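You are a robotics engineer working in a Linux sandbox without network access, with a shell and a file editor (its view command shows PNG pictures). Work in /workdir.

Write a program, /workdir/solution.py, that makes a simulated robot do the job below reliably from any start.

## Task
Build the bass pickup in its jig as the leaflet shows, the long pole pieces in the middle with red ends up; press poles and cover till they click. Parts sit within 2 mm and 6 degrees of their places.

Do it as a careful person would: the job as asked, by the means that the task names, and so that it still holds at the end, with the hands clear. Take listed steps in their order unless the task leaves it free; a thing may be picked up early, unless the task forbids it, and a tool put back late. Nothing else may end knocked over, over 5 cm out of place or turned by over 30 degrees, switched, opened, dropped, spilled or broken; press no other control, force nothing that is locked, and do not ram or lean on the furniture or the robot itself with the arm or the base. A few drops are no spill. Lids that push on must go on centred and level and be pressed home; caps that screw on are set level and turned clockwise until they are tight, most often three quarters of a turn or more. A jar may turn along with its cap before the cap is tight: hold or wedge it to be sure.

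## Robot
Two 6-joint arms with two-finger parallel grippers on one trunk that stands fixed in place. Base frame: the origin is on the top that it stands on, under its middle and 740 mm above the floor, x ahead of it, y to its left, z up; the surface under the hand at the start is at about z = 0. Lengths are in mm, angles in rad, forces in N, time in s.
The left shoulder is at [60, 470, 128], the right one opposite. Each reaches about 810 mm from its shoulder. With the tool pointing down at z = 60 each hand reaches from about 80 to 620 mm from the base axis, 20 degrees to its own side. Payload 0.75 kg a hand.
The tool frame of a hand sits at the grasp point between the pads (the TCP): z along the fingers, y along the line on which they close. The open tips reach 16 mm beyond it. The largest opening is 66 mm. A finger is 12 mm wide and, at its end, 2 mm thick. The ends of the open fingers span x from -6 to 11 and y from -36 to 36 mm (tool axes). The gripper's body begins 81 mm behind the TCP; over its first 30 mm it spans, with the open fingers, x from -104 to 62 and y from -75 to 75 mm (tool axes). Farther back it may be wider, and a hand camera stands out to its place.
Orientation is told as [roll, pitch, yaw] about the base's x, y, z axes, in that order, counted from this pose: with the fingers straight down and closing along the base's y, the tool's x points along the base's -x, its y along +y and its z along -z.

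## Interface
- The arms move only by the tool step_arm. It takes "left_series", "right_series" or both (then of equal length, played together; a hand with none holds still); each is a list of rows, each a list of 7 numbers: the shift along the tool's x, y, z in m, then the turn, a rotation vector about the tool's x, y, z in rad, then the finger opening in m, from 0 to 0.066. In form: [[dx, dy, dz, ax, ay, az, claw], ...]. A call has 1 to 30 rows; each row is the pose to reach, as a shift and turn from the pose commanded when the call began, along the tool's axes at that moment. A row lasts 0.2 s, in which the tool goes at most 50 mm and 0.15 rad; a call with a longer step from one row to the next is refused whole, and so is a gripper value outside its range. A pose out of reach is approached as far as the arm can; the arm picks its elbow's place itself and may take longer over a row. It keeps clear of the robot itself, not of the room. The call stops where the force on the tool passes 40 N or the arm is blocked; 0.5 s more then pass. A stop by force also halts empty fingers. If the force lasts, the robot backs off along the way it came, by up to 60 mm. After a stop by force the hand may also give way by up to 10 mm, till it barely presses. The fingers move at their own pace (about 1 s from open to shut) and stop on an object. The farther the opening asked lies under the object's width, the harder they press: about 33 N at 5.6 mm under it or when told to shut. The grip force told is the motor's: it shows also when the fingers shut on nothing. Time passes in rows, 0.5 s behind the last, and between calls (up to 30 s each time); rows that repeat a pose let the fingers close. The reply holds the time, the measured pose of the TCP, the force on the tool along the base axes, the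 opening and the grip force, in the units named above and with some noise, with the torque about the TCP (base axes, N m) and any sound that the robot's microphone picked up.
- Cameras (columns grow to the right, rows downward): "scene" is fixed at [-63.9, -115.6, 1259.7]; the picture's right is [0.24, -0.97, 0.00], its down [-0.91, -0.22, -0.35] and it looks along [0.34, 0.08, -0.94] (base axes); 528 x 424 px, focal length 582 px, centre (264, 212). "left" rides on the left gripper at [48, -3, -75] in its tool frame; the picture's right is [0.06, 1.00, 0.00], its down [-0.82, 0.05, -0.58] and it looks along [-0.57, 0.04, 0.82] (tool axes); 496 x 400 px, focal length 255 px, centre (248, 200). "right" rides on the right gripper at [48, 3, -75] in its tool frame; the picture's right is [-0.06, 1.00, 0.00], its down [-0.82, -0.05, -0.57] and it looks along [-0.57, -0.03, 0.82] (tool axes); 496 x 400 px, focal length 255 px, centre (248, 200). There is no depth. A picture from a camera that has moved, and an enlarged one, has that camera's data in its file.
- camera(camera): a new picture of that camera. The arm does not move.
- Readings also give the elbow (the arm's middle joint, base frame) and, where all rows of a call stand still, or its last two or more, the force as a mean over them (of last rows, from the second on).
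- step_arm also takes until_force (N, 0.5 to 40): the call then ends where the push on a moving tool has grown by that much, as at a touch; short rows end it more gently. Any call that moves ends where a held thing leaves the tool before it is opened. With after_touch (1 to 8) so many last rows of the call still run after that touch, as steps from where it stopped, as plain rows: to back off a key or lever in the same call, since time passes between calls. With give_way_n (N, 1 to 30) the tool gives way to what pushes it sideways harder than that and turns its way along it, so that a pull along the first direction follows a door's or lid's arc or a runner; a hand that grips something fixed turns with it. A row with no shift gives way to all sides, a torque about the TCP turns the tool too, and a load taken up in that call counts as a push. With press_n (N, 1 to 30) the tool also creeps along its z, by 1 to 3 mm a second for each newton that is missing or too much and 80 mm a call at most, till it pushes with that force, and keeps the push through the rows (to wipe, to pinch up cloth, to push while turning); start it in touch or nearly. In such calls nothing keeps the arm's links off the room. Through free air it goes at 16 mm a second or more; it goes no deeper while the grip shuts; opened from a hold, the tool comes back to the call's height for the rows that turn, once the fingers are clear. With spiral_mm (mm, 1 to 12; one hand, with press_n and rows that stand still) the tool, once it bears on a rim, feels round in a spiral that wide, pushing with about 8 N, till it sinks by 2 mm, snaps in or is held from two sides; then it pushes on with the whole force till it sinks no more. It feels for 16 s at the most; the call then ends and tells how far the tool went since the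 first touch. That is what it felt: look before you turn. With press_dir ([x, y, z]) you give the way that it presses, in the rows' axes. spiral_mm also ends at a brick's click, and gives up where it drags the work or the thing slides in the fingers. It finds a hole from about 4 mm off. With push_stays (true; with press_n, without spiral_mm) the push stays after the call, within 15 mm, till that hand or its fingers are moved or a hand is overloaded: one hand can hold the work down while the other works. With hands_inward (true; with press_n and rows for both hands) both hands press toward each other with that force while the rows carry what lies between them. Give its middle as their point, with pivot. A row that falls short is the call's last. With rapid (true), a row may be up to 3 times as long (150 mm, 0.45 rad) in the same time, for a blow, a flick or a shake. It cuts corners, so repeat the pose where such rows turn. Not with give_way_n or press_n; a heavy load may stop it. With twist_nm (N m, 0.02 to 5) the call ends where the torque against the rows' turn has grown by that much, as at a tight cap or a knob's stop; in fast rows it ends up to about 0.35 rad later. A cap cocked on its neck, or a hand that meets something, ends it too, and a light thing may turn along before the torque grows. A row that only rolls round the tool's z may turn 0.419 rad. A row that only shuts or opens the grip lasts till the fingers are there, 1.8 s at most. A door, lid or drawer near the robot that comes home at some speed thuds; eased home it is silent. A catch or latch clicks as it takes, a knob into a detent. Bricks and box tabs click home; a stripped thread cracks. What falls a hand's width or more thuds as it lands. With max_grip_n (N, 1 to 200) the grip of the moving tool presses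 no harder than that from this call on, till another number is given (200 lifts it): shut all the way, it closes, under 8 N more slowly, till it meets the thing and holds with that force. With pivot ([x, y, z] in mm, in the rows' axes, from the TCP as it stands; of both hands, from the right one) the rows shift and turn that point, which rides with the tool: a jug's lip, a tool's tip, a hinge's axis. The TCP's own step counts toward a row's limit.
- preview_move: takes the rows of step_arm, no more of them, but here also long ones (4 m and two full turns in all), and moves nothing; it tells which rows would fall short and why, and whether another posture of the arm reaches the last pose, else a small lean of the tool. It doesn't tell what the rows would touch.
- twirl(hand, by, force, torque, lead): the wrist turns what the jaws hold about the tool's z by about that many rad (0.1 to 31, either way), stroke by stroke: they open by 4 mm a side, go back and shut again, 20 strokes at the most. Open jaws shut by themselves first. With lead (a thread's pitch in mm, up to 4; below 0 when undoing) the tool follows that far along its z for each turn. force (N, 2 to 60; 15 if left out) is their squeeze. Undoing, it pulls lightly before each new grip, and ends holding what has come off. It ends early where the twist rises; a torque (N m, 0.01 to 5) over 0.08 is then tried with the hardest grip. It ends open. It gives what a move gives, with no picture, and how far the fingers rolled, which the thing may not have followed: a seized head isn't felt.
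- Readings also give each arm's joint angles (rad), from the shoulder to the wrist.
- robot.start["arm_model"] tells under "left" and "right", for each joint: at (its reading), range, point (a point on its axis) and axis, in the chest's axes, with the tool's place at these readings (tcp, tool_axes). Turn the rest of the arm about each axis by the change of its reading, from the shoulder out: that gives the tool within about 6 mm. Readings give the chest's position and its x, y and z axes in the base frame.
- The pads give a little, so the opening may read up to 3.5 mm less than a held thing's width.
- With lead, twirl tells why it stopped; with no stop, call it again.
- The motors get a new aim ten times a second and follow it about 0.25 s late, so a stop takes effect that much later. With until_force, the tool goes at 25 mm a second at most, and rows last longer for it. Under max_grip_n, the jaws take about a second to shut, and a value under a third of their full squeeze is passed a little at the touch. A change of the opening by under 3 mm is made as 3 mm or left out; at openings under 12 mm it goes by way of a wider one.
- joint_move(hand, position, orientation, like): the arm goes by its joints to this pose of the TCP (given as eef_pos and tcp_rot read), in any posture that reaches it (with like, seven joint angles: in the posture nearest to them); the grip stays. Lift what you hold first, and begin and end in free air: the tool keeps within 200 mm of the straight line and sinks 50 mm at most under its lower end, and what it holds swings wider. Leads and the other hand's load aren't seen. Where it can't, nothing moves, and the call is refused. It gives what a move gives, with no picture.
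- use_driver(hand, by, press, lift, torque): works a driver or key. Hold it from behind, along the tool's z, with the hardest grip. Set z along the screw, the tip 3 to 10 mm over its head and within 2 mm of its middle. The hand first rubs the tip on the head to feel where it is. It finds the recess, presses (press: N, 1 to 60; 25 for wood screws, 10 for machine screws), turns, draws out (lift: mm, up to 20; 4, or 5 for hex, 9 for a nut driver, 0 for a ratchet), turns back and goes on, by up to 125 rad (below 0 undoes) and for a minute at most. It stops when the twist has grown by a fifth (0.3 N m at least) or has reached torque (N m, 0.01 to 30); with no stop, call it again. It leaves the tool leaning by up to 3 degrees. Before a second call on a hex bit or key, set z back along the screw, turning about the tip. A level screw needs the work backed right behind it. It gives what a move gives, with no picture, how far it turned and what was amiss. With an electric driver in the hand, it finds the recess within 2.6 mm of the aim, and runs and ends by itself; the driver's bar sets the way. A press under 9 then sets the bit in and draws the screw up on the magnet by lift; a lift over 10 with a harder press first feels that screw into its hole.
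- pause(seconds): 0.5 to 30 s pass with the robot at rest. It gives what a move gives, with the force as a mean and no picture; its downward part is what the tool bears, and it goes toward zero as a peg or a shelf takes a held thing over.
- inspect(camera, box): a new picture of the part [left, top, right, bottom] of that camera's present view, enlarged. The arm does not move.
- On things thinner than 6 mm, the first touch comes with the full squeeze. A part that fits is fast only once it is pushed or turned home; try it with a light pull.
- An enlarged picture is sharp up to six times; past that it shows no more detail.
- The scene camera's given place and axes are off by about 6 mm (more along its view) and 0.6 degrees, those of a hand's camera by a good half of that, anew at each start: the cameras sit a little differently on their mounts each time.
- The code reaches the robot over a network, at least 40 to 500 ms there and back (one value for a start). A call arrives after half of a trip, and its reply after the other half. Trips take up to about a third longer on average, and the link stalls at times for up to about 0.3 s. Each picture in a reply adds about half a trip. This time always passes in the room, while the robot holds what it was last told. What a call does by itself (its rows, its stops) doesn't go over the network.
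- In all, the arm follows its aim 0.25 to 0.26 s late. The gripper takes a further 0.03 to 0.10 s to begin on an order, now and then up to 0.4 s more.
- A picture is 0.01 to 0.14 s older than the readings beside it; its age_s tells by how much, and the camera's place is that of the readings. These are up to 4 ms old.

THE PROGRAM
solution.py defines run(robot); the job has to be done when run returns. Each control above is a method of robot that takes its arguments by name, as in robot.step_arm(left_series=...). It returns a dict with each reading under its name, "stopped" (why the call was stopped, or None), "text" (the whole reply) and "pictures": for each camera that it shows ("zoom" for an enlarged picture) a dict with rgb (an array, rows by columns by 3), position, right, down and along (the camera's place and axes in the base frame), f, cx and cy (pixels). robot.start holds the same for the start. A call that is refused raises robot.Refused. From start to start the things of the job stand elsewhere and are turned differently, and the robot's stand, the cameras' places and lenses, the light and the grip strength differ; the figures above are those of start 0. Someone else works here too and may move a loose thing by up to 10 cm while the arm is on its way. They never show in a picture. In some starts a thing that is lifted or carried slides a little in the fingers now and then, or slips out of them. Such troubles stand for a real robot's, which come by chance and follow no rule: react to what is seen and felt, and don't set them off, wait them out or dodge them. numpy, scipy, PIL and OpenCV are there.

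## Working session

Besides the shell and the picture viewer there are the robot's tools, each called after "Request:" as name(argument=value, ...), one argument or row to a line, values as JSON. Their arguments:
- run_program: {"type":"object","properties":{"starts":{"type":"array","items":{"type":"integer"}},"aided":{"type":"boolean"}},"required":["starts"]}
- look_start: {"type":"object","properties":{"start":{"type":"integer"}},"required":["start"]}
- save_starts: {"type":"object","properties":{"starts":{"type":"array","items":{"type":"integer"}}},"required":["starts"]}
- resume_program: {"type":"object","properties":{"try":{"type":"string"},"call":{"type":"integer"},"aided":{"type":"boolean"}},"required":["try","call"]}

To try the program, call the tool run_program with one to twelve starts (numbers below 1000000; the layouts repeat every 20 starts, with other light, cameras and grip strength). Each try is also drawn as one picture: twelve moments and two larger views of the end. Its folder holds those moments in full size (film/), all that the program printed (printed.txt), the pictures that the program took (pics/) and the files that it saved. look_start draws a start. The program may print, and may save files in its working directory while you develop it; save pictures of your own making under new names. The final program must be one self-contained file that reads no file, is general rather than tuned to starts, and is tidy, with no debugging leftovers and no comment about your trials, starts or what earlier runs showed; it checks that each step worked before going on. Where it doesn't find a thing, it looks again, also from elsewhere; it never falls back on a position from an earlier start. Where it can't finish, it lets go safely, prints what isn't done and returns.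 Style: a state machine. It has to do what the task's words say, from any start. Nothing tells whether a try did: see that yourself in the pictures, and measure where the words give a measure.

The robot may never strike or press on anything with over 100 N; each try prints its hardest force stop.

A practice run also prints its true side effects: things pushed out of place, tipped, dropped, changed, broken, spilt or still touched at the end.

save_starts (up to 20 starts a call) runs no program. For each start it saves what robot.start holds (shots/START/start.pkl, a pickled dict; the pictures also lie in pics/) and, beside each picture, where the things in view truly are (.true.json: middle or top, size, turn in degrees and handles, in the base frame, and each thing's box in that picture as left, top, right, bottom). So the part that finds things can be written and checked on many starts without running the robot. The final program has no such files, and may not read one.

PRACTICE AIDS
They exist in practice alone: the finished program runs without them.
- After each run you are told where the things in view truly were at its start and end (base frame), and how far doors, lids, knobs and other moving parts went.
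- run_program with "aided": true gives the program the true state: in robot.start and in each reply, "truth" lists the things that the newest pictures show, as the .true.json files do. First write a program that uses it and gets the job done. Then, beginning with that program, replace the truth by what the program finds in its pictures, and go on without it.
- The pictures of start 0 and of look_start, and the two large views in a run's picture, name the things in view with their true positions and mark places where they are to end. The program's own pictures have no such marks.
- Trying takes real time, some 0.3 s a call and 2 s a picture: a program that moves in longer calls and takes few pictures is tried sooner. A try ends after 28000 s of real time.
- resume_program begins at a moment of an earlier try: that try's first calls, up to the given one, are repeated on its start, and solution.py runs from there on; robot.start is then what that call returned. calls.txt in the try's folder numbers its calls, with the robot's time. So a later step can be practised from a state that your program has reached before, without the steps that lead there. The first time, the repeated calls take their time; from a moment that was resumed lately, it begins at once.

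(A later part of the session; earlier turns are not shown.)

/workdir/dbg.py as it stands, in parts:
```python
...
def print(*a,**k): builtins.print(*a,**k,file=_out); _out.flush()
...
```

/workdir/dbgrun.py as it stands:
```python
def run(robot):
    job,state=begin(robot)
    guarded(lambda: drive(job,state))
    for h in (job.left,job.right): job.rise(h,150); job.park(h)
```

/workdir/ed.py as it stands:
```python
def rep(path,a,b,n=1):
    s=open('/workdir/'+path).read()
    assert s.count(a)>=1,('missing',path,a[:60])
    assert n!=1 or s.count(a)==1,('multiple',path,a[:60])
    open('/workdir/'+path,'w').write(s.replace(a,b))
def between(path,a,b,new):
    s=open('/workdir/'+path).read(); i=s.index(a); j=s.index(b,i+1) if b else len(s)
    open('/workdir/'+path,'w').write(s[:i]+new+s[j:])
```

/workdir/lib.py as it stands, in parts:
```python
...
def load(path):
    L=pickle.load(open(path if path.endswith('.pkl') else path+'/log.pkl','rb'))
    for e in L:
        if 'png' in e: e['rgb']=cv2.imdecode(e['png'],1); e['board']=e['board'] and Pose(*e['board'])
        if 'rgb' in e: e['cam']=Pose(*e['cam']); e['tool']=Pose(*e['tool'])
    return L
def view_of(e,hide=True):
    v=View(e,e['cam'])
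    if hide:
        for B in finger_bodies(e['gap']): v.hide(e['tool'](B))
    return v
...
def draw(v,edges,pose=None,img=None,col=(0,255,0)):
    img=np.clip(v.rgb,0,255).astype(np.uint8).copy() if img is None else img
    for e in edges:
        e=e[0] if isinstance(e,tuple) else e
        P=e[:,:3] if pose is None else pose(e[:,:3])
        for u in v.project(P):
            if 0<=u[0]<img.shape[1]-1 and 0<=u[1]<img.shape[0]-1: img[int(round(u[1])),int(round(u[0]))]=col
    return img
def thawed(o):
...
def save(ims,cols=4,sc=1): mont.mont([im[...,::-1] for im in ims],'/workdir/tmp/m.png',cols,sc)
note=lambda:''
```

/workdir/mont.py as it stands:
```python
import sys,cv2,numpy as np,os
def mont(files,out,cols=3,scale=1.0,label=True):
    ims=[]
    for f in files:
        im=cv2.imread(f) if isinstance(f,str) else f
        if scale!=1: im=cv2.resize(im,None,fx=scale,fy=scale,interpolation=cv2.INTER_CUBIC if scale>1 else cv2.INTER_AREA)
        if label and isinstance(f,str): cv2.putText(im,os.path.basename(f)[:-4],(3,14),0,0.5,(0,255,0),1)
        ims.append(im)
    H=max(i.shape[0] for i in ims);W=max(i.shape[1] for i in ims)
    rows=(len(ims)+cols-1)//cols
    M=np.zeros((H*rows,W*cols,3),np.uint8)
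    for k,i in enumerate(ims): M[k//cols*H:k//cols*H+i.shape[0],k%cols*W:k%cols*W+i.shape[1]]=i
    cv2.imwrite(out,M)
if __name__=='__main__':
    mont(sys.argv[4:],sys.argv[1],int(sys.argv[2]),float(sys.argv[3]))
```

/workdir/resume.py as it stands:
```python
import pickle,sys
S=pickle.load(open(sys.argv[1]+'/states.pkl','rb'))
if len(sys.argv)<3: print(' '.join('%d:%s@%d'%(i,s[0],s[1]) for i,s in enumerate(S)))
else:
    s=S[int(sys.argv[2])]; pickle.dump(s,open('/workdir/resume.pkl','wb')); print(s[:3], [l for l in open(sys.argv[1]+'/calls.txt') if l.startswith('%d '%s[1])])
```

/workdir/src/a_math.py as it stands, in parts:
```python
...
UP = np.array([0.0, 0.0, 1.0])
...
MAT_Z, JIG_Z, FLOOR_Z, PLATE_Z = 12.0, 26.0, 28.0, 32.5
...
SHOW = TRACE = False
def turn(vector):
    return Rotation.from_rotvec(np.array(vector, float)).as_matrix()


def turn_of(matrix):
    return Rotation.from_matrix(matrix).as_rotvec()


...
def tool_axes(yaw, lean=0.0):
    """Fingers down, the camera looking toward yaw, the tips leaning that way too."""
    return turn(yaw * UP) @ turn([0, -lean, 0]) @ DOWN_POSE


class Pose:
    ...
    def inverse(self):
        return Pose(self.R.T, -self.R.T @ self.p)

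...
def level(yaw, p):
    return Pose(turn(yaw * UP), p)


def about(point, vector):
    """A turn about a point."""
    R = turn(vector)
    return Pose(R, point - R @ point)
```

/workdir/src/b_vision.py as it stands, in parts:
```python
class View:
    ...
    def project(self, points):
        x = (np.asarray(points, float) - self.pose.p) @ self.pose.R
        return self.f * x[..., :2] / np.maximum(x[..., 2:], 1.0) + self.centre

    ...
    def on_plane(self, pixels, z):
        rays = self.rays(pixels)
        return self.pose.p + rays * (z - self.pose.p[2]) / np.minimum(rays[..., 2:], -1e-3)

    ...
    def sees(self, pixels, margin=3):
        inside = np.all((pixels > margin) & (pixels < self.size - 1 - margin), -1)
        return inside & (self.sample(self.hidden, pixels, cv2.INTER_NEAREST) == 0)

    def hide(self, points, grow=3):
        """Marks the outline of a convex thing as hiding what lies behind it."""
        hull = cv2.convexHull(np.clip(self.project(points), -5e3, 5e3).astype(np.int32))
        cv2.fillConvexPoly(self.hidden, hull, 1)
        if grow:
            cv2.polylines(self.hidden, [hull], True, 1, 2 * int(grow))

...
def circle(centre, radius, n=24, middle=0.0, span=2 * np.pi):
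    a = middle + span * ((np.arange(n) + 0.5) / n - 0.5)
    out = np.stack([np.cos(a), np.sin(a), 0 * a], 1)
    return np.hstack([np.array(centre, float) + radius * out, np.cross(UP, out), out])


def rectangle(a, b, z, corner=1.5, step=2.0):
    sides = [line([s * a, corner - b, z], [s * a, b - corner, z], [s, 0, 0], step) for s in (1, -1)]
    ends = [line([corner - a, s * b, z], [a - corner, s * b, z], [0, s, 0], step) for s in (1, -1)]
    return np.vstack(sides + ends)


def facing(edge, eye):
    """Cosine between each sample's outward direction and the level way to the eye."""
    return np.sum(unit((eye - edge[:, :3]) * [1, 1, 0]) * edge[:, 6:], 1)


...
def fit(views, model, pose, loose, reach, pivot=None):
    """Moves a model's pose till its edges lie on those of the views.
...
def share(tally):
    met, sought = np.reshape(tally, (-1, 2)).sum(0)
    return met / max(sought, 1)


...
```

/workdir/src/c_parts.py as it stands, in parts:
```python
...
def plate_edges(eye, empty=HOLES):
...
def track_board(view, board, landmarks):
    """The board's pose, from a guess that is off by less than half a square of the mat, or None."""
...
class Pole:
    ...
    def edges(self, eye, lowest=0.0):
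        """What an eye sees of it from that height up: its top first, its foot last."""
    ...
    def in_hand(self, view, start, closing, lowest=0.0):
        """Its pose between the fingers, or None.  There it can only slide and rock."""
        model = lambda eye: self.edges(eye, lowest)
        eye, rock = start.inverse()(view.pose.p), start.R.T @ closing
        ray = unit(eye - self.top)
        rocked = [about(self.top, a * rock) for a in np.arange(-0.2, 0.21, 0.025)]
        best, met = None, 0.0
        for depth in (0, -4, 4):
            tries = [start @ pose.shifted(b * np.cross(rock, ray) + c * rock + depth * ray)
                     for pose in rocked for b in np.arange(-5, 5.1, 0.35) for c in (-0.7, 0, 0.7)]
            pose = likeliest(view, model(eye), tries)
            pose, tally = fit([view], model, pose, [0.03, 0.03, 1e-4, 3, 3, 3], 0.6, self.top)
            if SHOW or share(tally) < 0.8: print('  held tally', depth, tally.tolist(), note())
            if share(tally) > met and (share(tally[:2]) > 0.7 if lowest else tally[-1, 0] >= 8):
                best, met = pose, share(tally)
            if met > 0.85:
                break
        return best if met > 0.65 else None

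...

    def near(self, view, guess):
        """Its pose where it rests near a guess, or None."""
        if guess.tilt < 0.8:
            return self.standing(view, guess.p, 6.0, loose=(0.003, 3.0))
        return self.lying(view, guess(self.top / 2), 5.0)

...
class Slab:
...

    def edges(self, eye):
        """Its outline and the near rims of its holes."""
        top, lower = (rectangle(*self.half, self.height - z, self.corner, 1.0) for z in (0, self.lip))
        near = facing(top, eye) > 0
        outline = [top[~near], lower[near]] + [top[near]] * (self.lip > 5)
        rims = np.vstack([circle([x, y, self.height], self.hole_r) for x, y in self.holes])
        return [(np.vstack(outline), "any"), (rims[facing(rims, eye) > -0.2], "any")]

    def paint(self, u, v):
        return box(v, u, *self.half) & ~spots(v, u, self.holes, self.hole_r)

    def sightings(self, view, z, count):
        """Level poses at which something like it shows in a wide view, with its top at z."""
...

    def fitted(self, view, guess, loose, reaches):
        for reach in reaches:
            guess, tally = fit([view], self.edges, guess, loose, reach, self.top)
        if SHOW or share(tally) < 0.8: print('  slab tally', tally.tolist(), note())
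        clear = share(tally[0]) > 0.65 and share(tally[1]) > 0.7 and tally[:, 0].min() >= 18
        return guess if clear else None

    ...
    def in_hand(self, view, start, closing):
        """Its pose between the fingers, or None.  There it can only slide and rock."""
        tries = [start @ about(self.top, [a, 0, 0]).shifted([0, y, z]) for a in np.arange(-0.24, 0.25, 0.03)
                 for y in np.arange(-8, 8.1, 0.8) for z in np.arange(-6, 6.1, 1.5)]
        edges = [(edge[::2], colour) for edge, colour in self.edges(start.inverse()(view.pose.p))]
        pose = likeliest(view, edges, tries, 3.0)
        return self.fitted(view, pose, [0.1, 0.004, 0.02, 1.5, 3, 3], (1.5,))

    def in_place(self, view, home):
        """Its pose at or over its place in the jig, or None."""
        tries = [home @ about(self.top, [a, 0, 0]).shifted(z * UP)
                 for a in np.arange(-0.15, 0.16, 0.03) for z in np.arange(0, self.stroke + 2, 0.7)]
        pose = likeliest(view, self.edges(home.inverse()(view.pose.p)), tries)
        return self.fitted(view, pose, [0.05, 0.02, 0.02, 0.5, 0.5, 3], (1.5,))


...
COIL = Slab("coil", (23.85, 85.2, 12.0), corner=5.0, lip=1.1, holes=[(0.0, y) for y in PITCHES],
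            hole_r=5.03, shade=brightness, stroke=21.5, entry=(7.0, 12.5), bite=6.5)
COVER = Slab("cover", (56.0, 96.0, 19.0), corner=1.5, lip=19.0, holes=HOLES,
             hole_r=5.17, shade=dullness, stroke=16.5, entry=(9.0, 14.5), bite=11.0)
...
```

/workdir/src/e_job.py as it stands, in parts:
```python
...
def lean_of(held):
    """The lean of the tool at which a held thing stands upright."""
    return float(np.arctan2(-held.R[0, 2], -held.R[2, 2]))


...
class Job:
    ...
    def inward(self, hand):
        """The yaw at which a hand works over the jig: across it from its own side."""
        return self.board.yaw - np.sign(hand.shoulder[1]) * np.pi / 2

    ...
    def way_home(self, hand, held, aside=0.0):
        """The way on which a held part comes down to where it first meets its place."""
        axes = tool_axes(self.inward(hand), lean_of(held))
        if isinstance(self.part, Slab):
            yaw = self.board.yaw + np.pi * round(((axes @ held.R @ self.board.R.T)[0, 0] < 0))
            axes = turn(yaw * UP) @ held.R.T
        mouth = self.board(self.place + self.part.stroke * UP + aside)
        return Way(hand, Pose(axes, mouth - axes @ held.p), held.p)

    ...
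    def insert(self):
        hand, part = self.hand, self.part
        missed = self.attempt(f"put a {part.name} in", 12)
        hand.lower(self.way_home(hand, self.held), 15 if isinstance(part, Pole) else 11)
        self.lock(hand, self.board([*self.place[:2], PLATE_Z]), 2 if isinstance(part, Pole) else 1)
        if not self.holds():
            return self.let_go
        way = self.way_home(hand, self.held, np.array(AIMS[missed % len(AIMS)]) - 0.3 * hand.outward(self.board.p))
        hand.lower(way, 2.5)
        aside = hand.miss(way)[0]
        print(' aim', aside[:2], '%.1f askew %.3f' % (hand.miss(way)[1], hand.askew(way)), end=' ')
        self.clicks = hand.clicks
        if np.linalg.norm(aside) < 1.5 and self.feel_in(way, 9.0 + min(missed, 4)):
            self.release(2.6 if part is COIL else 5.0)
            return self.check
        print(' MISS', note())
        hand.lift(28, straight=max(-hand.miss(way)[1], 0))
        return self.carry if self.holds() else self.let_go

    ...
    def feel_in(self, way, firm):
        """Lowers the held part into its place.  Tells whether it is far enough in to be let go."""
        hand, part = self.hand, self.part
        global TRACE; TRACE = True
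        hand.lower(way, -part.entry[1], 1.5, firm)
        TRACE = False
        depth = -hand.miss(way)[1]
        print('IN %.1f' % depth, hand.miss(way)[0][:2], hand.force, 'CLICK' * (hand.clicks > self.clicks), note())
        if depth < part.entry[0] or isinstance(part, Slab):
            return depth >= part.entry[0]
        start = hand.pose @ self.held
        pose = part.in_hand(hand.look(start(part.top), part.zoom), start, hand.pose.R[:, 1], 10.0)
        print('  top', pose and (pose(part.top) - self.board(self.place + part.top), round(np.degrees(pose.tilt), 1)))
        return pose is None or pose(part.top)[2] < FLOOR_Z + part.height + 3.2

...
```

```bash
cd /workdir; cut -c1-250 runs/024_start3/dbg.txt
```

```text
resumed press 186 207.1 207.9
-1.4/-0(-0.2,0.4) -1.0/9(-0.4,-0.1) -0.5/7(-1.0,0.2) 0.1/12(-0.4,0.2) CLICK [-0.43  0.25] [ 1.4 -3.1 12.4] #1 t214
 placed [0.1  0.75 0.72] tilt 0.7 #3 t227
PART 2 long pole #3 t227
 hold left cost 7.6 lean 0.44 [ 0.   0.  13.5] at [ 79.93 172.98  11.95] tilt 0.1
 grasp [ 0.24 -0.23  0.  ] 0.2 #6 t246
 hover [-0.77 -0.75  0.  ] 22.3 askew 0.033 #9 t277
 aim [0.83 0.5 ] 2.9 askew 0.011 -0.4/-1 -0.6/-1 -0.8/0 -1.1/1 -0.6/0 1.8/2 1.9/1 2.6/1 2.7/1 3.1/2 IN 3.1 [ 0.03 -0.01] [  7.1 -11.4   1.8]  #11 t279
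  top (array([-0.23, -0.26,  1.5 ]), 0.9)
 placed [-0.17  0.68  1.49] tilt 0.3 #14 t306
-1.3/0(-0.3,0.1) -1.1/6(-0.4,0.2) -0.8/12(0.3,0.0) 0.5/11(0.1,0.4) CLICK [0.11 0.4 ] [ 1.  -2.6 10.8] #15 t313
 placed [-0.11  0.59  0.27] tilt 0.4 #17 t331
PART 3 long pole #17 t331
 hold left cost 7.3 lean 0.44 [ 0.   0.  13.5] at [ 79.83 214.79  12.  ] tilt 0.1
 grasp [-0.14 -0.26  0.  ] 0.0 #20 t348
 hover [-2.21 -0.21  0.  ] 26.2 askew 0.020 #23 t380
 aim [0.92 0.46] 2.5 askew 0.004 -0.4/2 -0.2/2 1.1/2 1.2/2 1.2/2 1.4/6 2.6/4 3.8/5 IN 3.8 [-0.38 -0.36] [ 5.2 -9.8  4.7]  #25 t384
  top (array([-0.5 , -0.64,  0.78]), 1.0)
 placed [0.04 0.64 1.74] tilt 0.6 #28 t409
-2.3/1(0.1,0.6) -1.0/6(-0.5,0.6) -0.8/7(-0.5,0.7) 0.0/9(-0.4,0.5) CLICK [-0.4   0.55] [-2.6  4.4  8.6] #29 t417
 placed [0.08 0.36 0.64] tilt 0.7 #31 t430
PART 4 short pole #31 t430
 hold left cost 7.0 lean 0.44 [ 0.   0.  13.5] at [ 35.06 214.83  12.04] tilt 0.0
 grasp [ 0.2  -0.55  0.  ] -0.4 #34 t447
  held tally 0 [[20, 20], [16, 16], [11, 15], [13, 17], [13, 24]] #37 t473
 hover [ 1.33 -1.92  0.  ] 28.2 askew 0.038 #37 t473
 aim [-0.01  0.03] 0.9 askew 0.004 -0.7/1 1.1/1 1.6/0 1.8/0 1.7/0 1.8/2 2.2/2 2.4/3 2.7/3 3.3/5 IN 3.3 [ 0.2  -0.57] [ 12.3 -16.5   4.9]  #39 t481
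  held tally 0 [[17, 20], [8, 16], [11, 15], [0, 0], [0, 0]] #40 t500
  held tally -4 [[14, 20], [8, 16], [11, 15], [0, 0], [0, 0]] #40 t500
  held tally 4 [[19, 19], [7, 16], [11, 15], [0, 0], [0, 0]] #40 t500
  top (array([-0.26,  1.84,  3.25]), 5.1)
 MISS #40 t500
 hover [ 3.41 -0.98  0.  ] 23.8 askew 0.020 #43 t510
 aim [-0.61 -0.47] 2.8 askew 0.006 -0.2/-1 0.2/-0 0.3/-2 -0.1/-1 -0.4/1 -0.0/2 -0.1/3 0.0/3 0.0/4 3.4/4 IN 3.4 [-0.55  1.26] [  9.2 -18.4   4.1]  #45 t516
  held tally 0 [[15, 20], [8, 16], [8, 16], [0, 0], [0, 0]] #46 t534
  held tally -4 [[13, 20], [7, 16], [6, 16], [0, 0], [0, 0]] #46 t534
  held tally 4 [[19, 19], [7, 16], [3, 15], [0, 0], [0, 0]] #46 t534
  top None
 placed [0.03 0.65 1.57] tilt 0.5 #48 t542
-1.5/1(-0.6,0.1) -1.0/6(-0.4,-0.0) -0.7/12(-0.8,-0.2) 0.3/14(-0.8,-0.2) CLICK [-0.85 -0.15] [ 5.  -8.6 14.1] #49 t547
 placed [-0.26  0.9   1.06] tilt 0.6 #51 t565
PART 5 short pole #51 t565
 hold left cost 6.2 lean 0.44 [ 0.   0.  13.5] at [ -9.75 172.9   12.15] tilt 0.0
 grasp [-0.08  0.35  0.  ] 0.9 #54 t582
 hover [ 1.34 -1.97  0.  ] 25.9 askew 0.032 #57 t607
 aim [-0.2   0.21] 1.6 askew 0.005 -1.6/1 -0.3/-0 -0.6/1 -0.3/2 -0.3/3 -0.2/2 -0.5/3 -0.5/4 -0.4/4 -0.2/1 1.0/2 2.1/2 2.2/1 2.1/1 2.1/1 1.7/2 1.6/5 1.9/6 3.1/7 IN 3.1 [ 1.12 -1.12] [ 2.7 -3.8  7.4]  #59 t610
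  held tally 0 [[19, 20], [8, 16], [11, 15], [0, 0], [0, 0]] #60 t638
  held tally -4 [[19, 20], [8, 16], [11, 16], [0, 0], [0, 0]] #60 t638
  held tally 4 [[19, 19], [6, 16], [11, 15], [0, 0], [0, 0]] #60 t638
  top (array([ 0.82, -0.56,  1.97]), 2.5)
 placed [ 0.26 -0.25  1.65] tilt 0.2 #62 t646
-1.9/-1(-0.0,0.3) -1.2/7(-0.4,-0.0) -0.8/6(-1.6,0.9) -0.8/7(-1.1,0.1) -0.1/12(0.1,0.6) CLICK [0.07 0.56] [-0.7  0.5 12. ] #63 t651
 placed [ 0.35 -0.14  0.57] tilt 0.1 #65 t669
PART 6 short pole #65 t669
 hold left cost 7.0 lean 0.44 [ 0.   0.  13.5] at [ 35.07 131.06  12.03] tilt 0.0
 grasp [ 0.32 -0.27  0.  ] -0.7 #68 t687
 hover [-0.66  1.29  0.  ] 26.4 askew 0.006 #71 t719
 aim [-0.81  0.55] 2.5 askew 0.004 -2.2/6 -1.0/5 -0.6/8 -0.5/10 IN -0.5 [-0.06 -0.16] [ 1.4 -0.3  9.7]  #73 t726
 MISS #73 t726
  held tally -4 [[16, 20], [0, 16], [13, 16], [17, 17], [14, 24]] #74 t739
  slid [ 2.55  0.14 -3.3 ] 2.5 #74 t739
  slid [-2.52 -0.03  3.37] -2.1 #76 t748
 hover [ 0.82 -5.16  0.  ] 25.3 askew 0.030 #76 t748
 hover [-0.85 -1.24  0.  ] 23.6 askew 0.017 #78 t755
 aim [-0.44  0.28] 2.3 askew 0.004 -1.7/1 -1.7/2 -1.3/3 -0.9/5 -0.8/7 -0.8/5 -0.5/8 -0.5/8 -0.5/7 -0.5/9 -0.4/9 -0.1/10 IN -0.1 [-0.25 -0.23] [ 10.  -13.8  10.5]  #80 t759
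 MISS #80 t759
  slid [-1.36 -0.01  0.56] -3.8 #81 t782
 hover [ 0.86 -1.03  0.  ] 23.1 askew 0.014 #83 t789
 aim [-0.72 -0.47] 2.1 askew 0.009 -0.8/-0 -0.6/0 -0.7/2 0.0/2 -0.1/2 0.0/5 0.0/5 0.0/5 0.0/6 2.1/3 2.3/2 2.4/1 2.4/3 2.5/4 2.6/6 2.4/7 2.5/8 2.5/9 2.9/11 IN 2.9 [ 0.36 -1.44] [ 5.3 -7.4 10.8]  #85 t791
  top (array([ 0.07, -1.02,  1.77]), 2.2)
 placed [0.1  0.16 0.66] tilt 0.4 #88 t829
PART 7 short pole #88 t829
  standing tally [[4, 20], [1, 16], [24, 24], [16, 16], [0, 0]] #90 t833
 hold left cost 7.2 lean 0.44 [ 0.   0.  13.5] at [ 79.99 131.07  12.  ] tilt 0.0
 grasp [-0.25 -0.2   0.  ] -0.5 #92 t843
  slid [0.7  0.11 0.37] 0.1 #93 t871
  held tally 0 [[20, 20], [16, 16], [10, 15], [13, 14], [11, 24]] #95 t881
  held tally -4 [[20, 20], [16, 16], [12, 17], [10, 10], [0, 24]] #95 t881
  held tally 4 [[20, 20], [16, 16], [10, 15], [13, 14], [11, 24]] #95 t881
 hover [-1.28  1.5   0.  ] 26.9 askew 0.006 #95 t881
 aim [-0.14  0.22] 2.9 askew 0.015 -1.1/7 0.0/5 0.3/11 IN 0.3 [0.72 0.13] [ 2.4 -2.5 10.8]  #97 t889
 MISS #97 t889
 hover [-0.17 -1.54  0.  ] 28.5 askew 0.015 #100 t909
 aim [ 0.91 -0.1 ] 2.4 askew 0.014 -0.7/4 0.6/9 0.6/8 0.6/9 0.6/11 IN 0.6 [ 0.52 -0.73] [ 4.3 -3.6 11.4]  #102 t912
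 MISS #102 t912
  slid [ 0.72 -0.06 -0.19] 3.8 #103 t931
  slid [ 0.44  0.1  -0.57] 0.4 #105 t940
 hover [-0.06  0.18  0.  ] 26.5 askew 0.009 #105 t940
 aim [ 0.53 -0.47] 2.2 askew 0.010 0.7/4 0.8/5 1.1/5 2.1/6 3.3/6 IN 3.3 [-0.2  -0.38] [ 2.5 -2.2  6.4]  #107 t955
  top (array([-0.34,  0.36,  1.27]), 0.9)
 placed [ 0.23 -0.14  1.71] tilt 0.5 #110 t978
-1.6/6(-0.1,0.1) -1.0/8(0.1,-0.4) -0.0/5(-0.5,0.3) CLICK [-0.49  0.33] [-4.3  5.8  5.4] #111 t988
 placed [0.26 0.3  0.81] tilt 0.2 #113 t1006
PART 8 coil #113 t1006
  slab tally [[161, 176], [21, 52]] #115 t1015
  slab tally [[154, 176], [17, 50]] #115 t1015
  slab tally [[160, 176], [22, 52]] #115 t1015
Traceback (most recent call last):
  File "solution.py", line 1379, in guarded
    try: f()
         ~^^
  File "solution.py", line 1397, in <lambda>
    guarded(lambda: drive(job,state))
                    ~~~~~^^^^^^^^^^^
  File "solution.py", line 1377, in drive
    state=state()
  File "solution.py", line 1192, in choose_hold
    if hand.reaches(self.found @ hold) and self.fits_home(hand, hold.inverse()):
                                           ~~~~~~~~~~~~~~^^^^^^^^^^^^^^^^^^^^^^
  File "solution.py", line 1086, in fits_home
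    return sound and -0.3 < lean < 0.8 and hand.reaches(self.way_home(hand, held).goal, 60)
                                                        ~~~~~~~~~~~~~^^^^^^^^^^^^
  File "solution.py", line 1074, in way_home
    yaw = self.board.yaw + np.pi * round(((axes @ held.R @ self.board.R.T)[0, 0] < 0))
                                   ~~~~~^^^^^^^^^^^^^^^^^^^^^^^^^^^^^^^^^^^^^^^^^^^^^^
TypeError: type numpy.bool doesn't define __round__ method
```

```bash
cd /workdir && cat > ov.py <<'P'
# ov.py RUN idx... : pictures with overlays of the held part (as known after the picture) and the plate
from lib import *
import sys
L=load(sys.argv[1]); ims=[]
for i in map(int,sys.argv[2].split(',')):
    e=L[i]; v=view_of(e); j=thawed(L[min(i+1,len(L)-1)]['job']); j0=thawed(e['job']); img=None
    part=j0['part']; held=j['held'] if j['held'] is not None else j0['held']
    if held is not None:
        P=e['tool']@held; img=draw(v,part.edges(P.inverse()(v.pose.p)),P)
    if e['board']: img=draw(v,plate_edges(e['board'].inverse()(v.pose.p)),e['board'],img,(255,0,255))
    cv2.putText(img,'%d %s'%(i,e['tag']),(3,16),0,.6,(0,255,0),1); ims.append(img)
save(ims,int(sys.argv[3]) if len(sys.argv)>3 else 3,float(sys.argv[4]) if len(sys.argv)>4 else 1)
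P
python3 ov.py runs/024_start3 37,38,39,71,72,96 3
```

```text
(no output)
```

View /workdir/tmp/m.png

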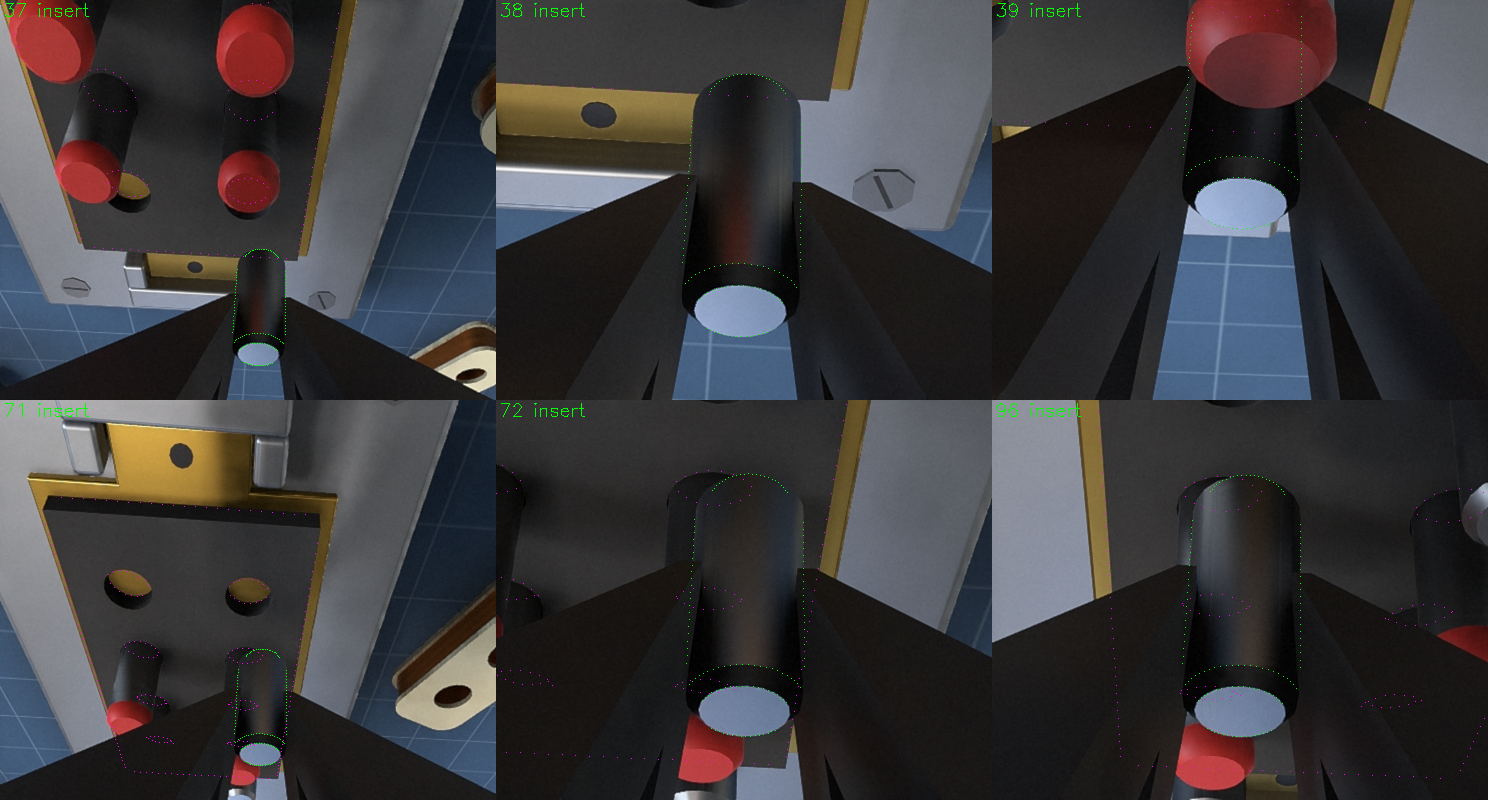

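```bash
cd /workdir && cat > t8.py <<'P'
from lib import *
import sys
L=load(sys.argv[1]); last=None
def job_of(e):
    j=object.__new__(Job); vars(j).update(thawed(e['job'])); return j
for i,e in enumerate(L):
    j=job_of(e)
    if e['tag'] not in('carry','insert','check','press'): continue
    if len(j.built)!=last: last=len(j.built); print('\nPART',last,j.place[:2],end=' ')
    if e['f']<600:
        v=view_of(e)
        for part,place in j.built+[(j.part,j.place)]*(e['tag'] in('check','press')): v.hide(j.board(part.body+place))
        if j.held is not None: v.hide((e['tool']@j.held)(j.part.body))
        P=track_board(v,j.board,j.landmarks)
        if P is None: print(i,'none',end=' '); continue
        t=np.array([*j.place[:2],PLATE_Z+10]); print('| %d %s%d %s r%s'%(i,e['tag'][:2],e['f']/250,(j.board(t)-P(t)).round(1),(1000*turn_of(j.board.R@P.R.T)).round().astype(int)),end=' ')
P
python3 t8.py runs/024_start3
```

```text
PART 1 (-12.5, -9.5) | 0 pr1 [ 0.1 -0.1  0.1] r[ 3 -1  0] | 1 ch1 [0.2 0.1 0. ] r[-1  2  0] 
PART 2 (12.5, 9.5) | 7 ca1 [-2.1  0.4 -0.1] r[12  0 -4] | 9 in2 [ 0.3 -0.1 -0.6] r[-6  6  1] | 12 ch1 [-0.   0.3  0.4] r[ 4 -4 -1] | 14 pr1 [ 0.1 -0.1  0.1] r[ 2 -1 -1] | 15 ch1 [-0.3  0.  -0.3] r[-2  1  0] 
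PART 3 (-12.5, 9.5) | 21 ca1 [-2.1  1.5  0. ] r[12  2 -6] | 23 in2 [ 0.  -0.2 -0.4] r[-3  1 -2] | 26 ch1 [-0.1  0.2  0.1] r[-3  3  1] | 28 pr1 [-0.1  0.  -0.2] r[ 0 -1  0] | 29 ch1 [ 0.2 -0.2  0.1] r[1 1 1] 
PART 4 (12.5, -28.5) | 35 ca1 [-1.7  0.6 -0.3] r[ 1  2 -4] | 37 in2 [-0.2  0.3 -0.4] r[-1  3 -3] | 41 ca1 [ 0.1 -0.2  0.1] r[-2 -6  5] | 43 in2 [-0.5  0.6 -0.1] r[-1 -1 -2] | 46 ch1 [ 0.4 -0.5  0.2] r[4 3 1] | 48 pr1 [-0.2 -0.2 -0.2] r[0 0 1] | 49 ch1 [ 0.2 -0.1  0.1] r[0 0 0] 
PART 5 (-12.5, -28.5) | 55 ca1 [-0.9  0.8  0.1] r[ 6  1 -3] | 57 in2 [-0.2  0.  -0.1] r[ 0  1 -1] | 60 ch1 [-0.6  0.2 -0.2] r[-4 -6  3] | 62 pr1 [0.2 0.  0. ] r[0 0 1] | 63 ch1 [-0.1 -0.3  0.1] r[ 0  1 -1] 
PART 6 (12.5, 28.5) | 69 ca1 [-1.2  2.3 -0.6] r[-5 -2  0] | 71 in2 [-0.2 -0.1  0.5] r[ 1 -3 -4] | 74 ca1 [-0.1 -0.1 -0.4] r[0 3 5] | 76 ca1 [ 0. -0.  0.] r[-1  1  0] | 78 in2 [-0.4  0.2  0.4] r[ 2 -5 -4] | 81 ca1 [ 0.3 -0.6 -0.2] r[-4  3  4] | 83 in2 [-0.2  0.2  0.4] r[ 4 -5 -4] | 86 ch1 [ 0.1 -0.3 -0.7] r[-2  5  4] 
PART 7 (-12.5, 28.5) | 93 ca1 [-1.2  1.8 -0.6] r[-5 -4  1] | 95 in2 [ 0.  -0.2 -0.2] r[-3 -4  1] | 98 ca1 [-0.   0.1  0.2] r[5 4 0] | 100 in2 [-0.4 -0.1 -0.3] r[-5 -4  1] | 103 ca1 [ 0.3 -0.  -0.1] r[ 5  6 -3] | 105 in2 [-0.2 -0.1  0. ] r[-5 -6  1] | 108 ch1 [-0.2 -0.   0.1] r[ 7  8 -3] | 110 pr1 [0.4 0.3 0.2] r[-2 -3  3] | 111 ch1 [ 0.  -0.2 -0.2] r[ 1  2 -2] 
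```

```bash
cd /workdir && python3 - <<'P'
from lib import *
L=load('runs/024_start3'); ims=[]
for i in (113,114):
    e=L[i]; v=view_of(e); img=None
    if i==113: G=COIL.sightings(v,24,3); print([g.p for g in G]); 
    else:
        for rock in ([0, 0, 0], [0.2, 0, 0], [-0.2, 0, 0], [0, .02, 0]):
            g=G[0]@about(COIL.top,rock)
            for r in (4,2.5): g,t=fit([v],COIL.edges,g,[.1,.01,.1,6,6,6],r,COIL.top)
            print(g.p,g.tilt,t.tolist())
            if rock[0]>=0 and rock[1]==0 or rock[1]: ims.append(draw(v,COIL.edges(g.inverse()(v.pose.p)),g))
    if i==113: ims.append(draw(v,[]))
save(ims,2,1.4)
P
```

```text
[array([ 424.05, -176.47,   12.  ]), array([427.38, -31.47,  12.  ]), array([435.71, -13.14,  12.  ])]
[ 421.53 -176.57   24.1 ] 0.13437885703556485 [[161, 176], [21, 52]]
[ 421.61 -176.56   23.89] 0.13844586691087762 [[159, 176], [25, 52]]
[ 423.66 -173.13   23.6 ] 0.15077719293466893 [[153, 176], [15, 50]]
[ 421.8  -176.64   23.68] 0.13405115869535647 [[160, 176], [22, 52]]
```

View /workdir/tmp/m.png

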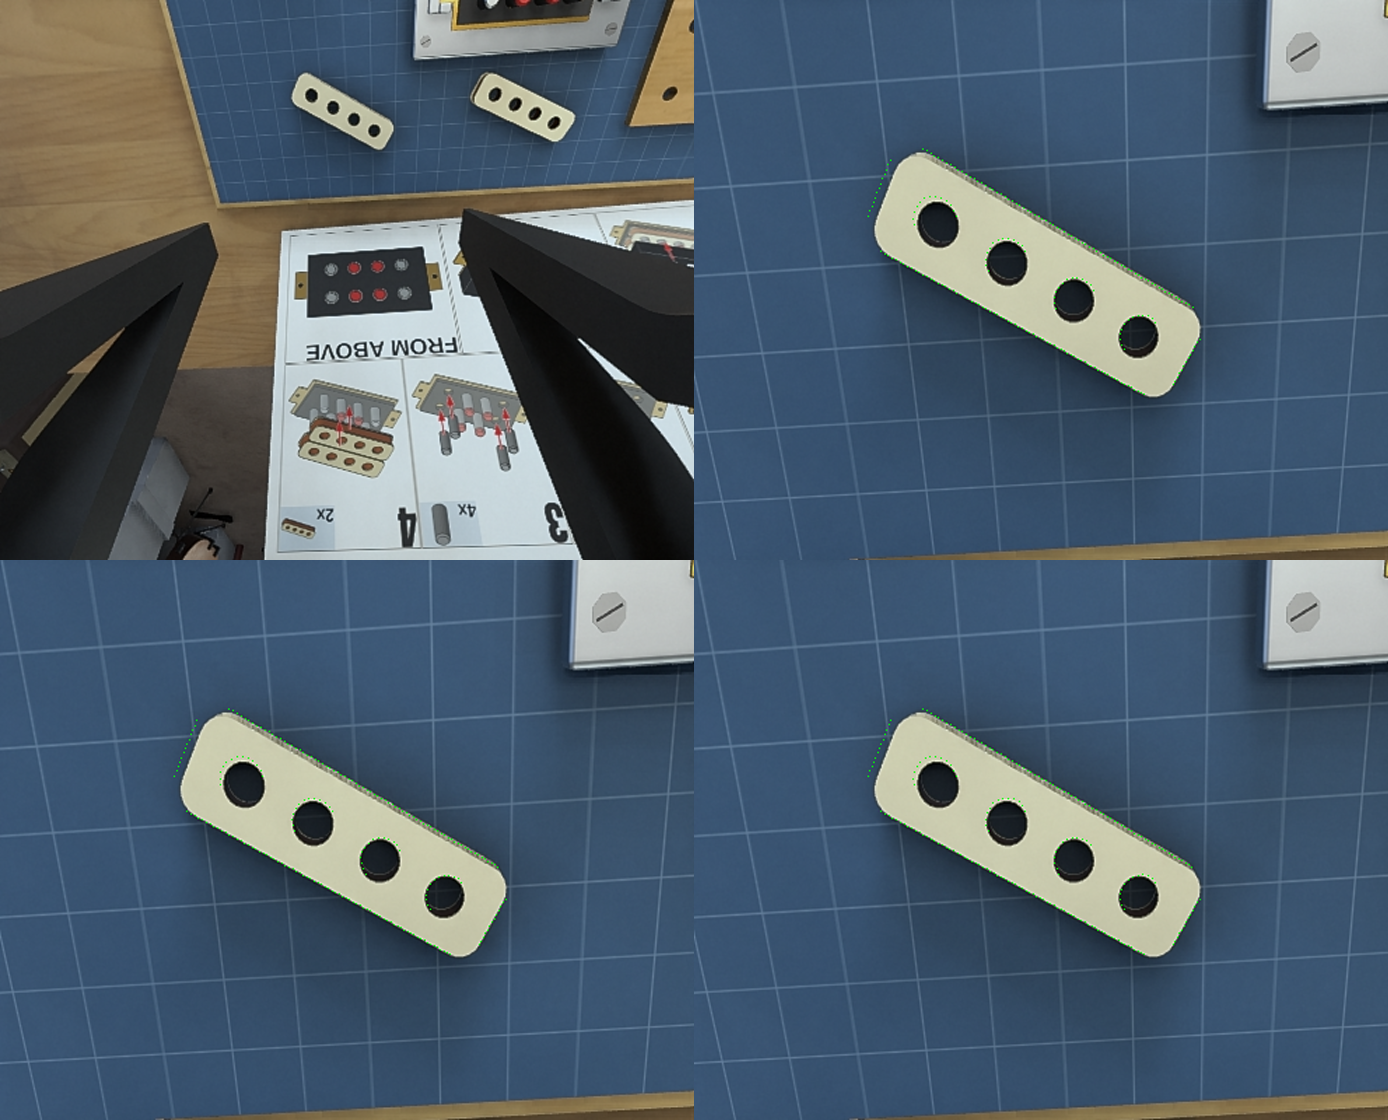

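```bash
cd /workdir && cat t3.py; python3 - <<'P'
from lib import *
for d in sorted(glob.glob('runs/01[67]_*')):
    L=load(d); print(d,[(i,e['tag'],int(e['f'])) for i,e in enumerate(L) if e['tag'] not in('locate','')][:30])
P
```

```text
from lib import *
import time,json
rng=np.random.default_rng(0); rows={'coil':[], 'cover':[]}
for d in sorted(glob.glob('runs/01[67]_start*')):
    if d.startswith('runs/016') and d[-2:] not in('t0','12'): continue
    L=load(d); s=int(d.split('start')[1])
    T=json.load(open('shots/%d/pics/000_scene.true.json'%s));T=T['things'] if isinstance(T,dict) else T
    P=np.array([t for t in T if t['name']=='pickup baseplate'][0]['centre'])*[1,1,0]
    for i,e in enumerate(L):
        if e['tag'] not in('coil','cover'): continue
        part=COIL if e['tag']=='coil' else COVER
        v=view_of(e); B=e['board']; t=e['truth']
        c=np.array(t['centre'])-P
        if not v.sees(v.project(B(c))): continue
        top=v.on_plane(v.project(B(c+part.top/2)),c[2]+part.height/2)
        g=level(B.yaw+np.radians(t['yaw']+90),top-part.top)
        pose,tally=part.lying(v,g,4); pose,tally=part.lying(v,pose,2.5)
        if share(tally)<.95 or np.linalg.norm(B.inverse()(pose(part.top/2))-c)>1.5: continue
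        if part is COIL: pose=level(pose.yaw,pose(part.top)-part.top); pose=fit([v],part.edges,pose,[1e-4,1e-4,.1,3,3,3],1,part.top)[0]
        eye=pose.inverse()(v.pose.p); slope=np.hypot(*eye[:2])/eye[2]
        top=rectangle(*part.half,part.height,part.corner,1.0); rims=np.vstack([circle([x,y,part.height],part.hole_r) for x,y in part.holes])
        out=[]
        lat=eye[0]/eye[2]
        side=np.sign(eye[0])
        for E in (top[top[:,6]*side>.9],top[top[:,6]*side<-.9],top[top[:,7]*np.sign(eye[1])>.9],top[top[:,7]*np.sign(eye[1])<-.9],rims[facing(rims,eye)>.7],rims[facing(rims,eye)<-.7],rims[abs(facing(rims,eye))<.4]):
            Ep=placed(E,pose); f,a,st=find_edge(v,Ep,'any',5); px=v.project(Ep[:,:3]); sc=np.sum((v.project(Ep[:,:3]+Ep[:,6:])-px)*a,1)
            m=np.sum((f-px)*a,1)/sc; out.append(np.median(m[st>0]) if (st>0).any() else np.nan)
        print(s,i,part.name,'lat %.2f lon %.2f'%(abs(lat),abs(eye[1]/eye[2])),np.array(out))
print('near side, far side, near end, far end, near rim, far rim, side rim (outward mm from top edge)')
runs/016_start0 [(16, 'poles', 254), (17, 'poles', 254), (18, 'poles', 1521), (19, 'poles', 254), (20, 'poles', 254), (21, 'survey', 254), (22, 'coil', 815), (23, 'coil', 815), (24, 'survey', 254), (25, 'coil', 815), (26, 'coil', 815), (27, 'survey', 254), (28, 'cover', 815), (29, 'survey', 254), (30, 'coil', 815)]
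runs/016_start10 [(16, 'poles', 254), (17, 'poles', 254), (18, 'poles', 1521), (19, 'poles', 254), (20, 'poles', 254), (21, 'survey', 254), (22, 'coil', 815), (23, 'coil', 815), (24, 'survey', 254), (25, 'coil', 815), (26, 'coil', 815), (27, 'survey', 254), (28, 'cover', 815), (29, 'survey', 254)]
runs/016_start12 [(16, 'poles', 254), (17, 'poles', 254), (18, 'poles', 1521), (19, 'poles', 254), (20, 'poles', 254), (21, 'survey', 254), (22, 'coil', 815), (23, 'coil', 815), (24, 'survey', 254), (25, 'coil', 815), (26, 'coil', 815), (27, 'survey', 254), (28, 'cover', 815), (29, 'survey', 254)]
runs/016_start14 []
runs/016_start17 []
runs/016_start18 []
runs/016_start2 []
runs/016_start5 []
runs/017_start10 [(14, 'poles', 254), (15, 'poles', 254), (16, 'poles', 1521), (17, 'poles', 254), (18, 'poles', 254), (19, 'survey', 254), (20, 'coil', 815), (21, 'coil', 815), (22, 'survey', 254), (23, 'coil', 815), (24, 'coil', 815), (25, 'survey', 254), (26, 'cover', 815), (27, 'survey', 254)]
runs/017_start14 [(12, 'poles', 254), (13, 'poles', 254), (14, 'poles', 1521), (15, 'poles', 254), (16, 'poles', 254), (17, 'survey', 254), (18, 'coil', 815), (19, 'coil', 815), (20, 'survey', 254), (21, 'coil', 815), (22, 'coil', 815), (23, 'survey', 254), (24, 'cover', 815), (25, 'survey', 254), (26, 'cover', 815)]
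runs/017_start17 [(12, 'poles', 254), (13, 'poles', 254), (14, 'poles', 1521), (15, 'poles', 254), (16, 'poles', 254), (17, 'survey', 254), (18, 'coil', 815), (19, 'coil', 815), (20, 'survey', 254), (21, 'coil', 815), (22, 'coil', 815), (23, 'survey', 254), (24, 'cover', 815), (25, 'survey', 254)]
runs/017_start18 [(12, 'poles', 254), (13, 'poles', 254), (14, 'poles', 1521), (15, 'poles', 254), (16, 'poles', 254), (17, 'survey', 254), (18, 'coil', 815), (19, 'coil', 815), (20, 'survey', 254), (21, 'coil', 815), (22, 'coil', 815), (23, 'survey', 254), (24, 'cover', 815), (25, 'survey', 254), (26, 'coil', 815), (27, 'cover', 815)]
runs/017_start2 [(12, 'poles', 254), (13, 'poles', 254), (14, 'poles', 1521), (15, 'poles', 254), (16, 'poles', 254), (17, 'survey', 254), (18, 'coil', 815), (19, 'coil', 815), (20, 'survey', 254), (21, 'coil', 815), (22, 'coil', 815), (23, 'survey', 254), (24, 'cover', 815), (25, 'survey', 254), (26, 'coil', 815)]
runs/017_start5 [(12, 'poles', 254), (13, 'poles', 254), (14, 'poles', 1521), (15, 'poles', 254), (16, 'poles', 254), (17, 'survey', 254), (18, 'coil', 815), (19, 'coil', 815), (20, 'survey', 254), (21, 'coil', 815), (22, 'coil', 815), (23, 'survey', 254), (24, 'cover', 815), (25, 'survey', 254)]
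```

```bash
cd /workdir && python3 - <<'P'
from ed import *
between('src/c_parts.py','''    def edges(self, eye):
        """Its outline and''','    def paint(self','''    def edges(self, eye):
        """The far side of its top, the near rims of its holes, and its near side."""
        top, lower = (rectangle(*self.half, self.height - z, self.corner, 1.0) for z in (0, self.lip))
        near = facing(top, eye) > 0
        rims = np.vstack([circle([x, y, self.height], self.hole_r) for x, y in self.holes])
        sides = np.vstack([lower[near]] + [top[near]] * (self.lip > 5))
        return [(top[~near], "any"), (rims[facing(rims, eye) > -0.2], "any"), (sides, "any")]

''')
between('src/c_parts.py','    def fitted(self','    def near(self, view, guess):\n        """Its pose where it rests near a guess, or None."""\n        roll','''    def fitted(self, view, guess, loose, reaches=()):
        """Its pose from a guess, or None.  The near side, with its many edges, is fitted last."""
        for reach in reaches:
            guess = fit([view], lambda eye: self.edges(eye)[:2], guess, loose, reach, self.top)[0]
        pose, tally = fit([view], self.edges, guess, loose, 1.2, self.top)
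        if SHOW or share(tally) < 0.8: print('  slab tally', tally.tolist(), note())
        clear = share(tally[::2]) > 0.65 and share(tally[1]) > 0.7 and tally[:2, 0].min() >= 15
        return pose if clear else None

''')
rep('src/c_parts.py','[0.1, 0.004, 0.02, 1.5, 3, 3], (1.5,))','[0.1, 0.004, 0.02, 1.5, 3, 3])')
rep('src/c_parts.py','[0.05, 0.02, 0.02, 0.5, 0.5, 3], (1.5,))','[0.05, 0.02, 0.02, 0.5, 0.5, 3])')
P
cat > t9.py <<'P'
from lib import *
import json,builtins
import lib
lib.print=lambda *a,**k:None
rng=np.random.default_rng(0); ims=[]
for d in sorted(glob.glob('runs/01[67]_start*')):
    if d.startswith('runs/016') and d[-2:] not in('t0','12'): continue
    L=load(d); s=int(d.split('start')[1])
    T=json.load(open('shots/%d/pics/000_scene.true.json'%s));T=T['things'] if isinstance(T,dict) else T
    P=np.array([t for t in T if t['name']=='pickup baseplate'][0]['centre'])*[1,1,0]
    for i,e in enumerate(L):
        if e['tag'] not in('coil','cover'): continue
        part=COIL if e['tag']=='coil' else COVER
        v=view_of(e); B=e['board']; t=e['truth']
        c=np.array(t['centre'])-P
        if not v.sees(v.project(B(c))): continue
        top=v.on_plane(v.project(B(c+part.top/2)),MAT_Z+part.height); out=[]
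        for k in range(5):
            g=level(B.yaw+np.radians(t['yaw']+90+rng.normal()*2),top-part.top+rng.normal(size=3)*[1.5,1.5,0])
            pose=part.near(v,g)
            out.append('  --  ' if pose is None else '%.1f/%2.0f'%(np.linalg.norm(B.inverse()(pose(part.top/2))-c),np.degrees(pose.tilt)))
        if '  --  ' in out: ims.append(draw(v,part.edges(g.inverse()(v.pose.p)),g))
        builtins.print(s,i,part.name,' '.join(out),end=' | ' )
    builtins.print()
if ims: save(ims[:12],4,.8)
P
python3 t9.py
```

```text
0 22 coil 2.4/ 3 2.4/ 3 2.4/ 3 2.4/ 3 2.4/ 3 | 0 23 coil 2.2/ 1 2.1/ 1 2.2/ 1 2.2/ 1 2.2/ 1 | 0 25 coil 1.6/ 1 1.6/ 1 1.7/ 1 1.7/ 1 1.7/ 1 | 0 26 coil   --     --     --     --     --   | 0 28 cover 1.0/16 1.0/16 1.0/16 1.0/16 1.0/16 | 0 30 coil 1.3/ 1 1.3/ 1 1.4/ 1 1.4/ 1 1.3/ 1 | 
12 22 coil 0.1/ 0 0.1/ 0 0.1/ 0 0.1/ 0 0.1/ 0 | 12 23 coil 0.9/ 0 0.9/ 0 0.9/ 0 0.9/ 0 0.9/ 0 | 12 25 coil 0.4/ 1 0.5/ 1 0.5/ 1 0.5/ 1 0.3/ 1 | 12 26 coil 0.6/ 1 0.5/ 1 0.5/ 1 0.5/ 1 0.5/ 1 | 12 28 cover 0.6/13 0.6/13 0.6/13 0.6/13 0.6/13 | 
10 20 coil 1.4/ 1 1.4/ 1 1.4/ 1 1.4/ 1 1.3/ 1 | 10 21 coil 5.9/ 0 5.9/ 0 5.9/ 0 5.9/ 0 5.8/ 0 | 10 23 coil 4.3/ 0 4.3/ 0 4.2/ 0 4.3/ 0 4.3/ 0 | 10 24 coil 1.4/ 0 1.4/ 0 1.4/ 0 1.4/ 0 1.4/ 0 | 10 26 cover 0.6/ 0 0.6/ 0 0.6/ 0 0.6/ 0 0.6/ 0 | 
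14 18 coil 0.9/ 1 0.9/ 1 0.8/ 1 0.9/ 1 0.8/ 1 | 14 19 coil 0.4/ 1 0.4/ 1 0.4/ 1 0.4/ 1 0.4/ 1 | 14 21 coil 1.0/ 1 1.0/ 1 1.0/ 1 1.0/ 1 1.0/ 1 | 14 22 coil 0.3/ 0 0.3/ 0 0.3/ 0 0.3/ 0 0.3/ 0 | 14 24 cover 0.8/ 0 0.8/ 0 0.8/ 0 0.8/ 0 0.8/ 0 | 14 26 cover 2.7/ 2 2.7/ 2 2.7/ 2 2.7/ 2 2.7/ 2 | 
17 18 coil 2.6/ 1 2.6/ 1 2.6/ 1 2.6/ 1 2.6/ 1 | 17 19 coil 1.0/ 1 1.0/ 1 1.0/ 1 1.0/ 1 1.0/ 1 | 17 21 coil 0.2/ 0 0.2/ 0 0.2/ 0 0.2/ 0 0.2/ 0 | 17 22 coil 7.9/ 2 7.7/ 2 7.6/ 2 7.4/ 2 8.0/ 2 | 17 24 cover 0.3/14 0.3/14 0.3/14 0.3/14 0.3/14 | 
18 18 coil 1.8/ 1 1.8/ 1 1.8/ 1 1.8/ 1 1.8/ 1 | 18 19 coil 2.0/ 1 2.0/ 1 2.0/ 1 2.0/ 1 2.0/ 1 | 18 21 coil 1.4/ 2 1.4/ 2 1.4/ 2 1.4/ 2 1.4/ 2 | 18 22 coil 0.3/ 1 0.3/ 1 0.3/ 1 0.2/ 1 0.4/ 1 | 18 24 cover 0.6/13 0.6/13 0.6/13 0.6/13 0.6/13 | 18 26 coil 0.1/ 0 0.1/ 0 0.1/ 0 0.1/ 0 0.1/ 0 | 18 27 cover 0.2/13 0.2/13 0.2/13 0.2/13 0.2/13 | 
2 18 coil 0.9/ 1 0.9/ 1 0.9/ 1 0.9/ 1 0.9/ 1 | 2 19 coil 1.7/ 1 1.7/ 1 1.7/ 1 1.6/ 1 1.7/ 1 | 2 22 coil 8.4/ 2 8.5/ 2 7.9/ 2 8.8/ 2 8.9/ 2 | 2 24 cover 0.3/ 0 0.3/ 0 0.3/ 0 0.3/ 0 0.3/ 0 | 2 26 coil 1.2/ 1 1.2/ 1 1.2/ 1 1.2/ 1 1.2/ 1 | 
5 18 coil 1.6/ 0 1.6/ 0 1.6/ 0 1.6/ 0 1.6/ 0 | 5 19 coil 1.8/ 1 1.8/ 1 1.8/ 1 1.8/ 1 1.8/ 1 | 5 21 coil 3.8/ 1 3.8/ 1 4.3/ 0 3.9/ 1 3.9/ 1 | 5 22 coil 2.9/ 1 3.0/ 0 3.5/ 0 3.0/ 0 3.1/ 0 | 5 24 cover 1.1/10 1.1/10 1.1/10 1.1/10 1.1/10 | 
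```

```bash
cd /workdir && python3 - <<'P'
from ed import *
between('src/e_job.py','        axes = tool_axes(self.inward(hand), lean_of(held))\n','        mouth =','''        lean = lean_of(held)
        axes = tool_axes(self.inward(hand), lean)
        if isinstance(self.part, Slab):
            reverse = (axes @ held.R)[:, 0] @ self.board.R[:, 0] < 0
            axes = turn((self.board.yaw + np.pi * reverse) * UP) @ held.R.T
        elif self.lean - 0.2 < lean < self.lean - 0.1:
            axes = tool_axes(self.inward(hand), self.lean - 0.1)
''')
rep('src/e_job.py','self.feel_in(way, 9.0 + min(missed, 4))','self.feel_in(way, 13.0)')
rep('src/e_job.py','FLOOR_Z + part.height + 3.2','FLOOR_Z + part.height + 3.6')
rep('src/c_parts.py','return best if met > 0.65 else None','return best if met > (0.8 if lowest else 0.65) else None')
P
./build.sh dbg.py dbgrun.py; python3 resume.py runs/024_start3 | tr ' ' '\n' | tail -6
```

```text
69:press@922
70:check@947
71:next_part@949
72:find@949
73:find_slab@949
74:choose_hold@955
```

```bash
cd /workdir && python3 resume.py runs/024_start3 72; tail -3 runs/024_start3/calls.txt
```

```text
('find', 949, 1006.6) ['949 1007.5 s inspect\n']
955 1016.6 s inspect
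956 1017.9 s step_arm
957 1020.2 s step_arm
```

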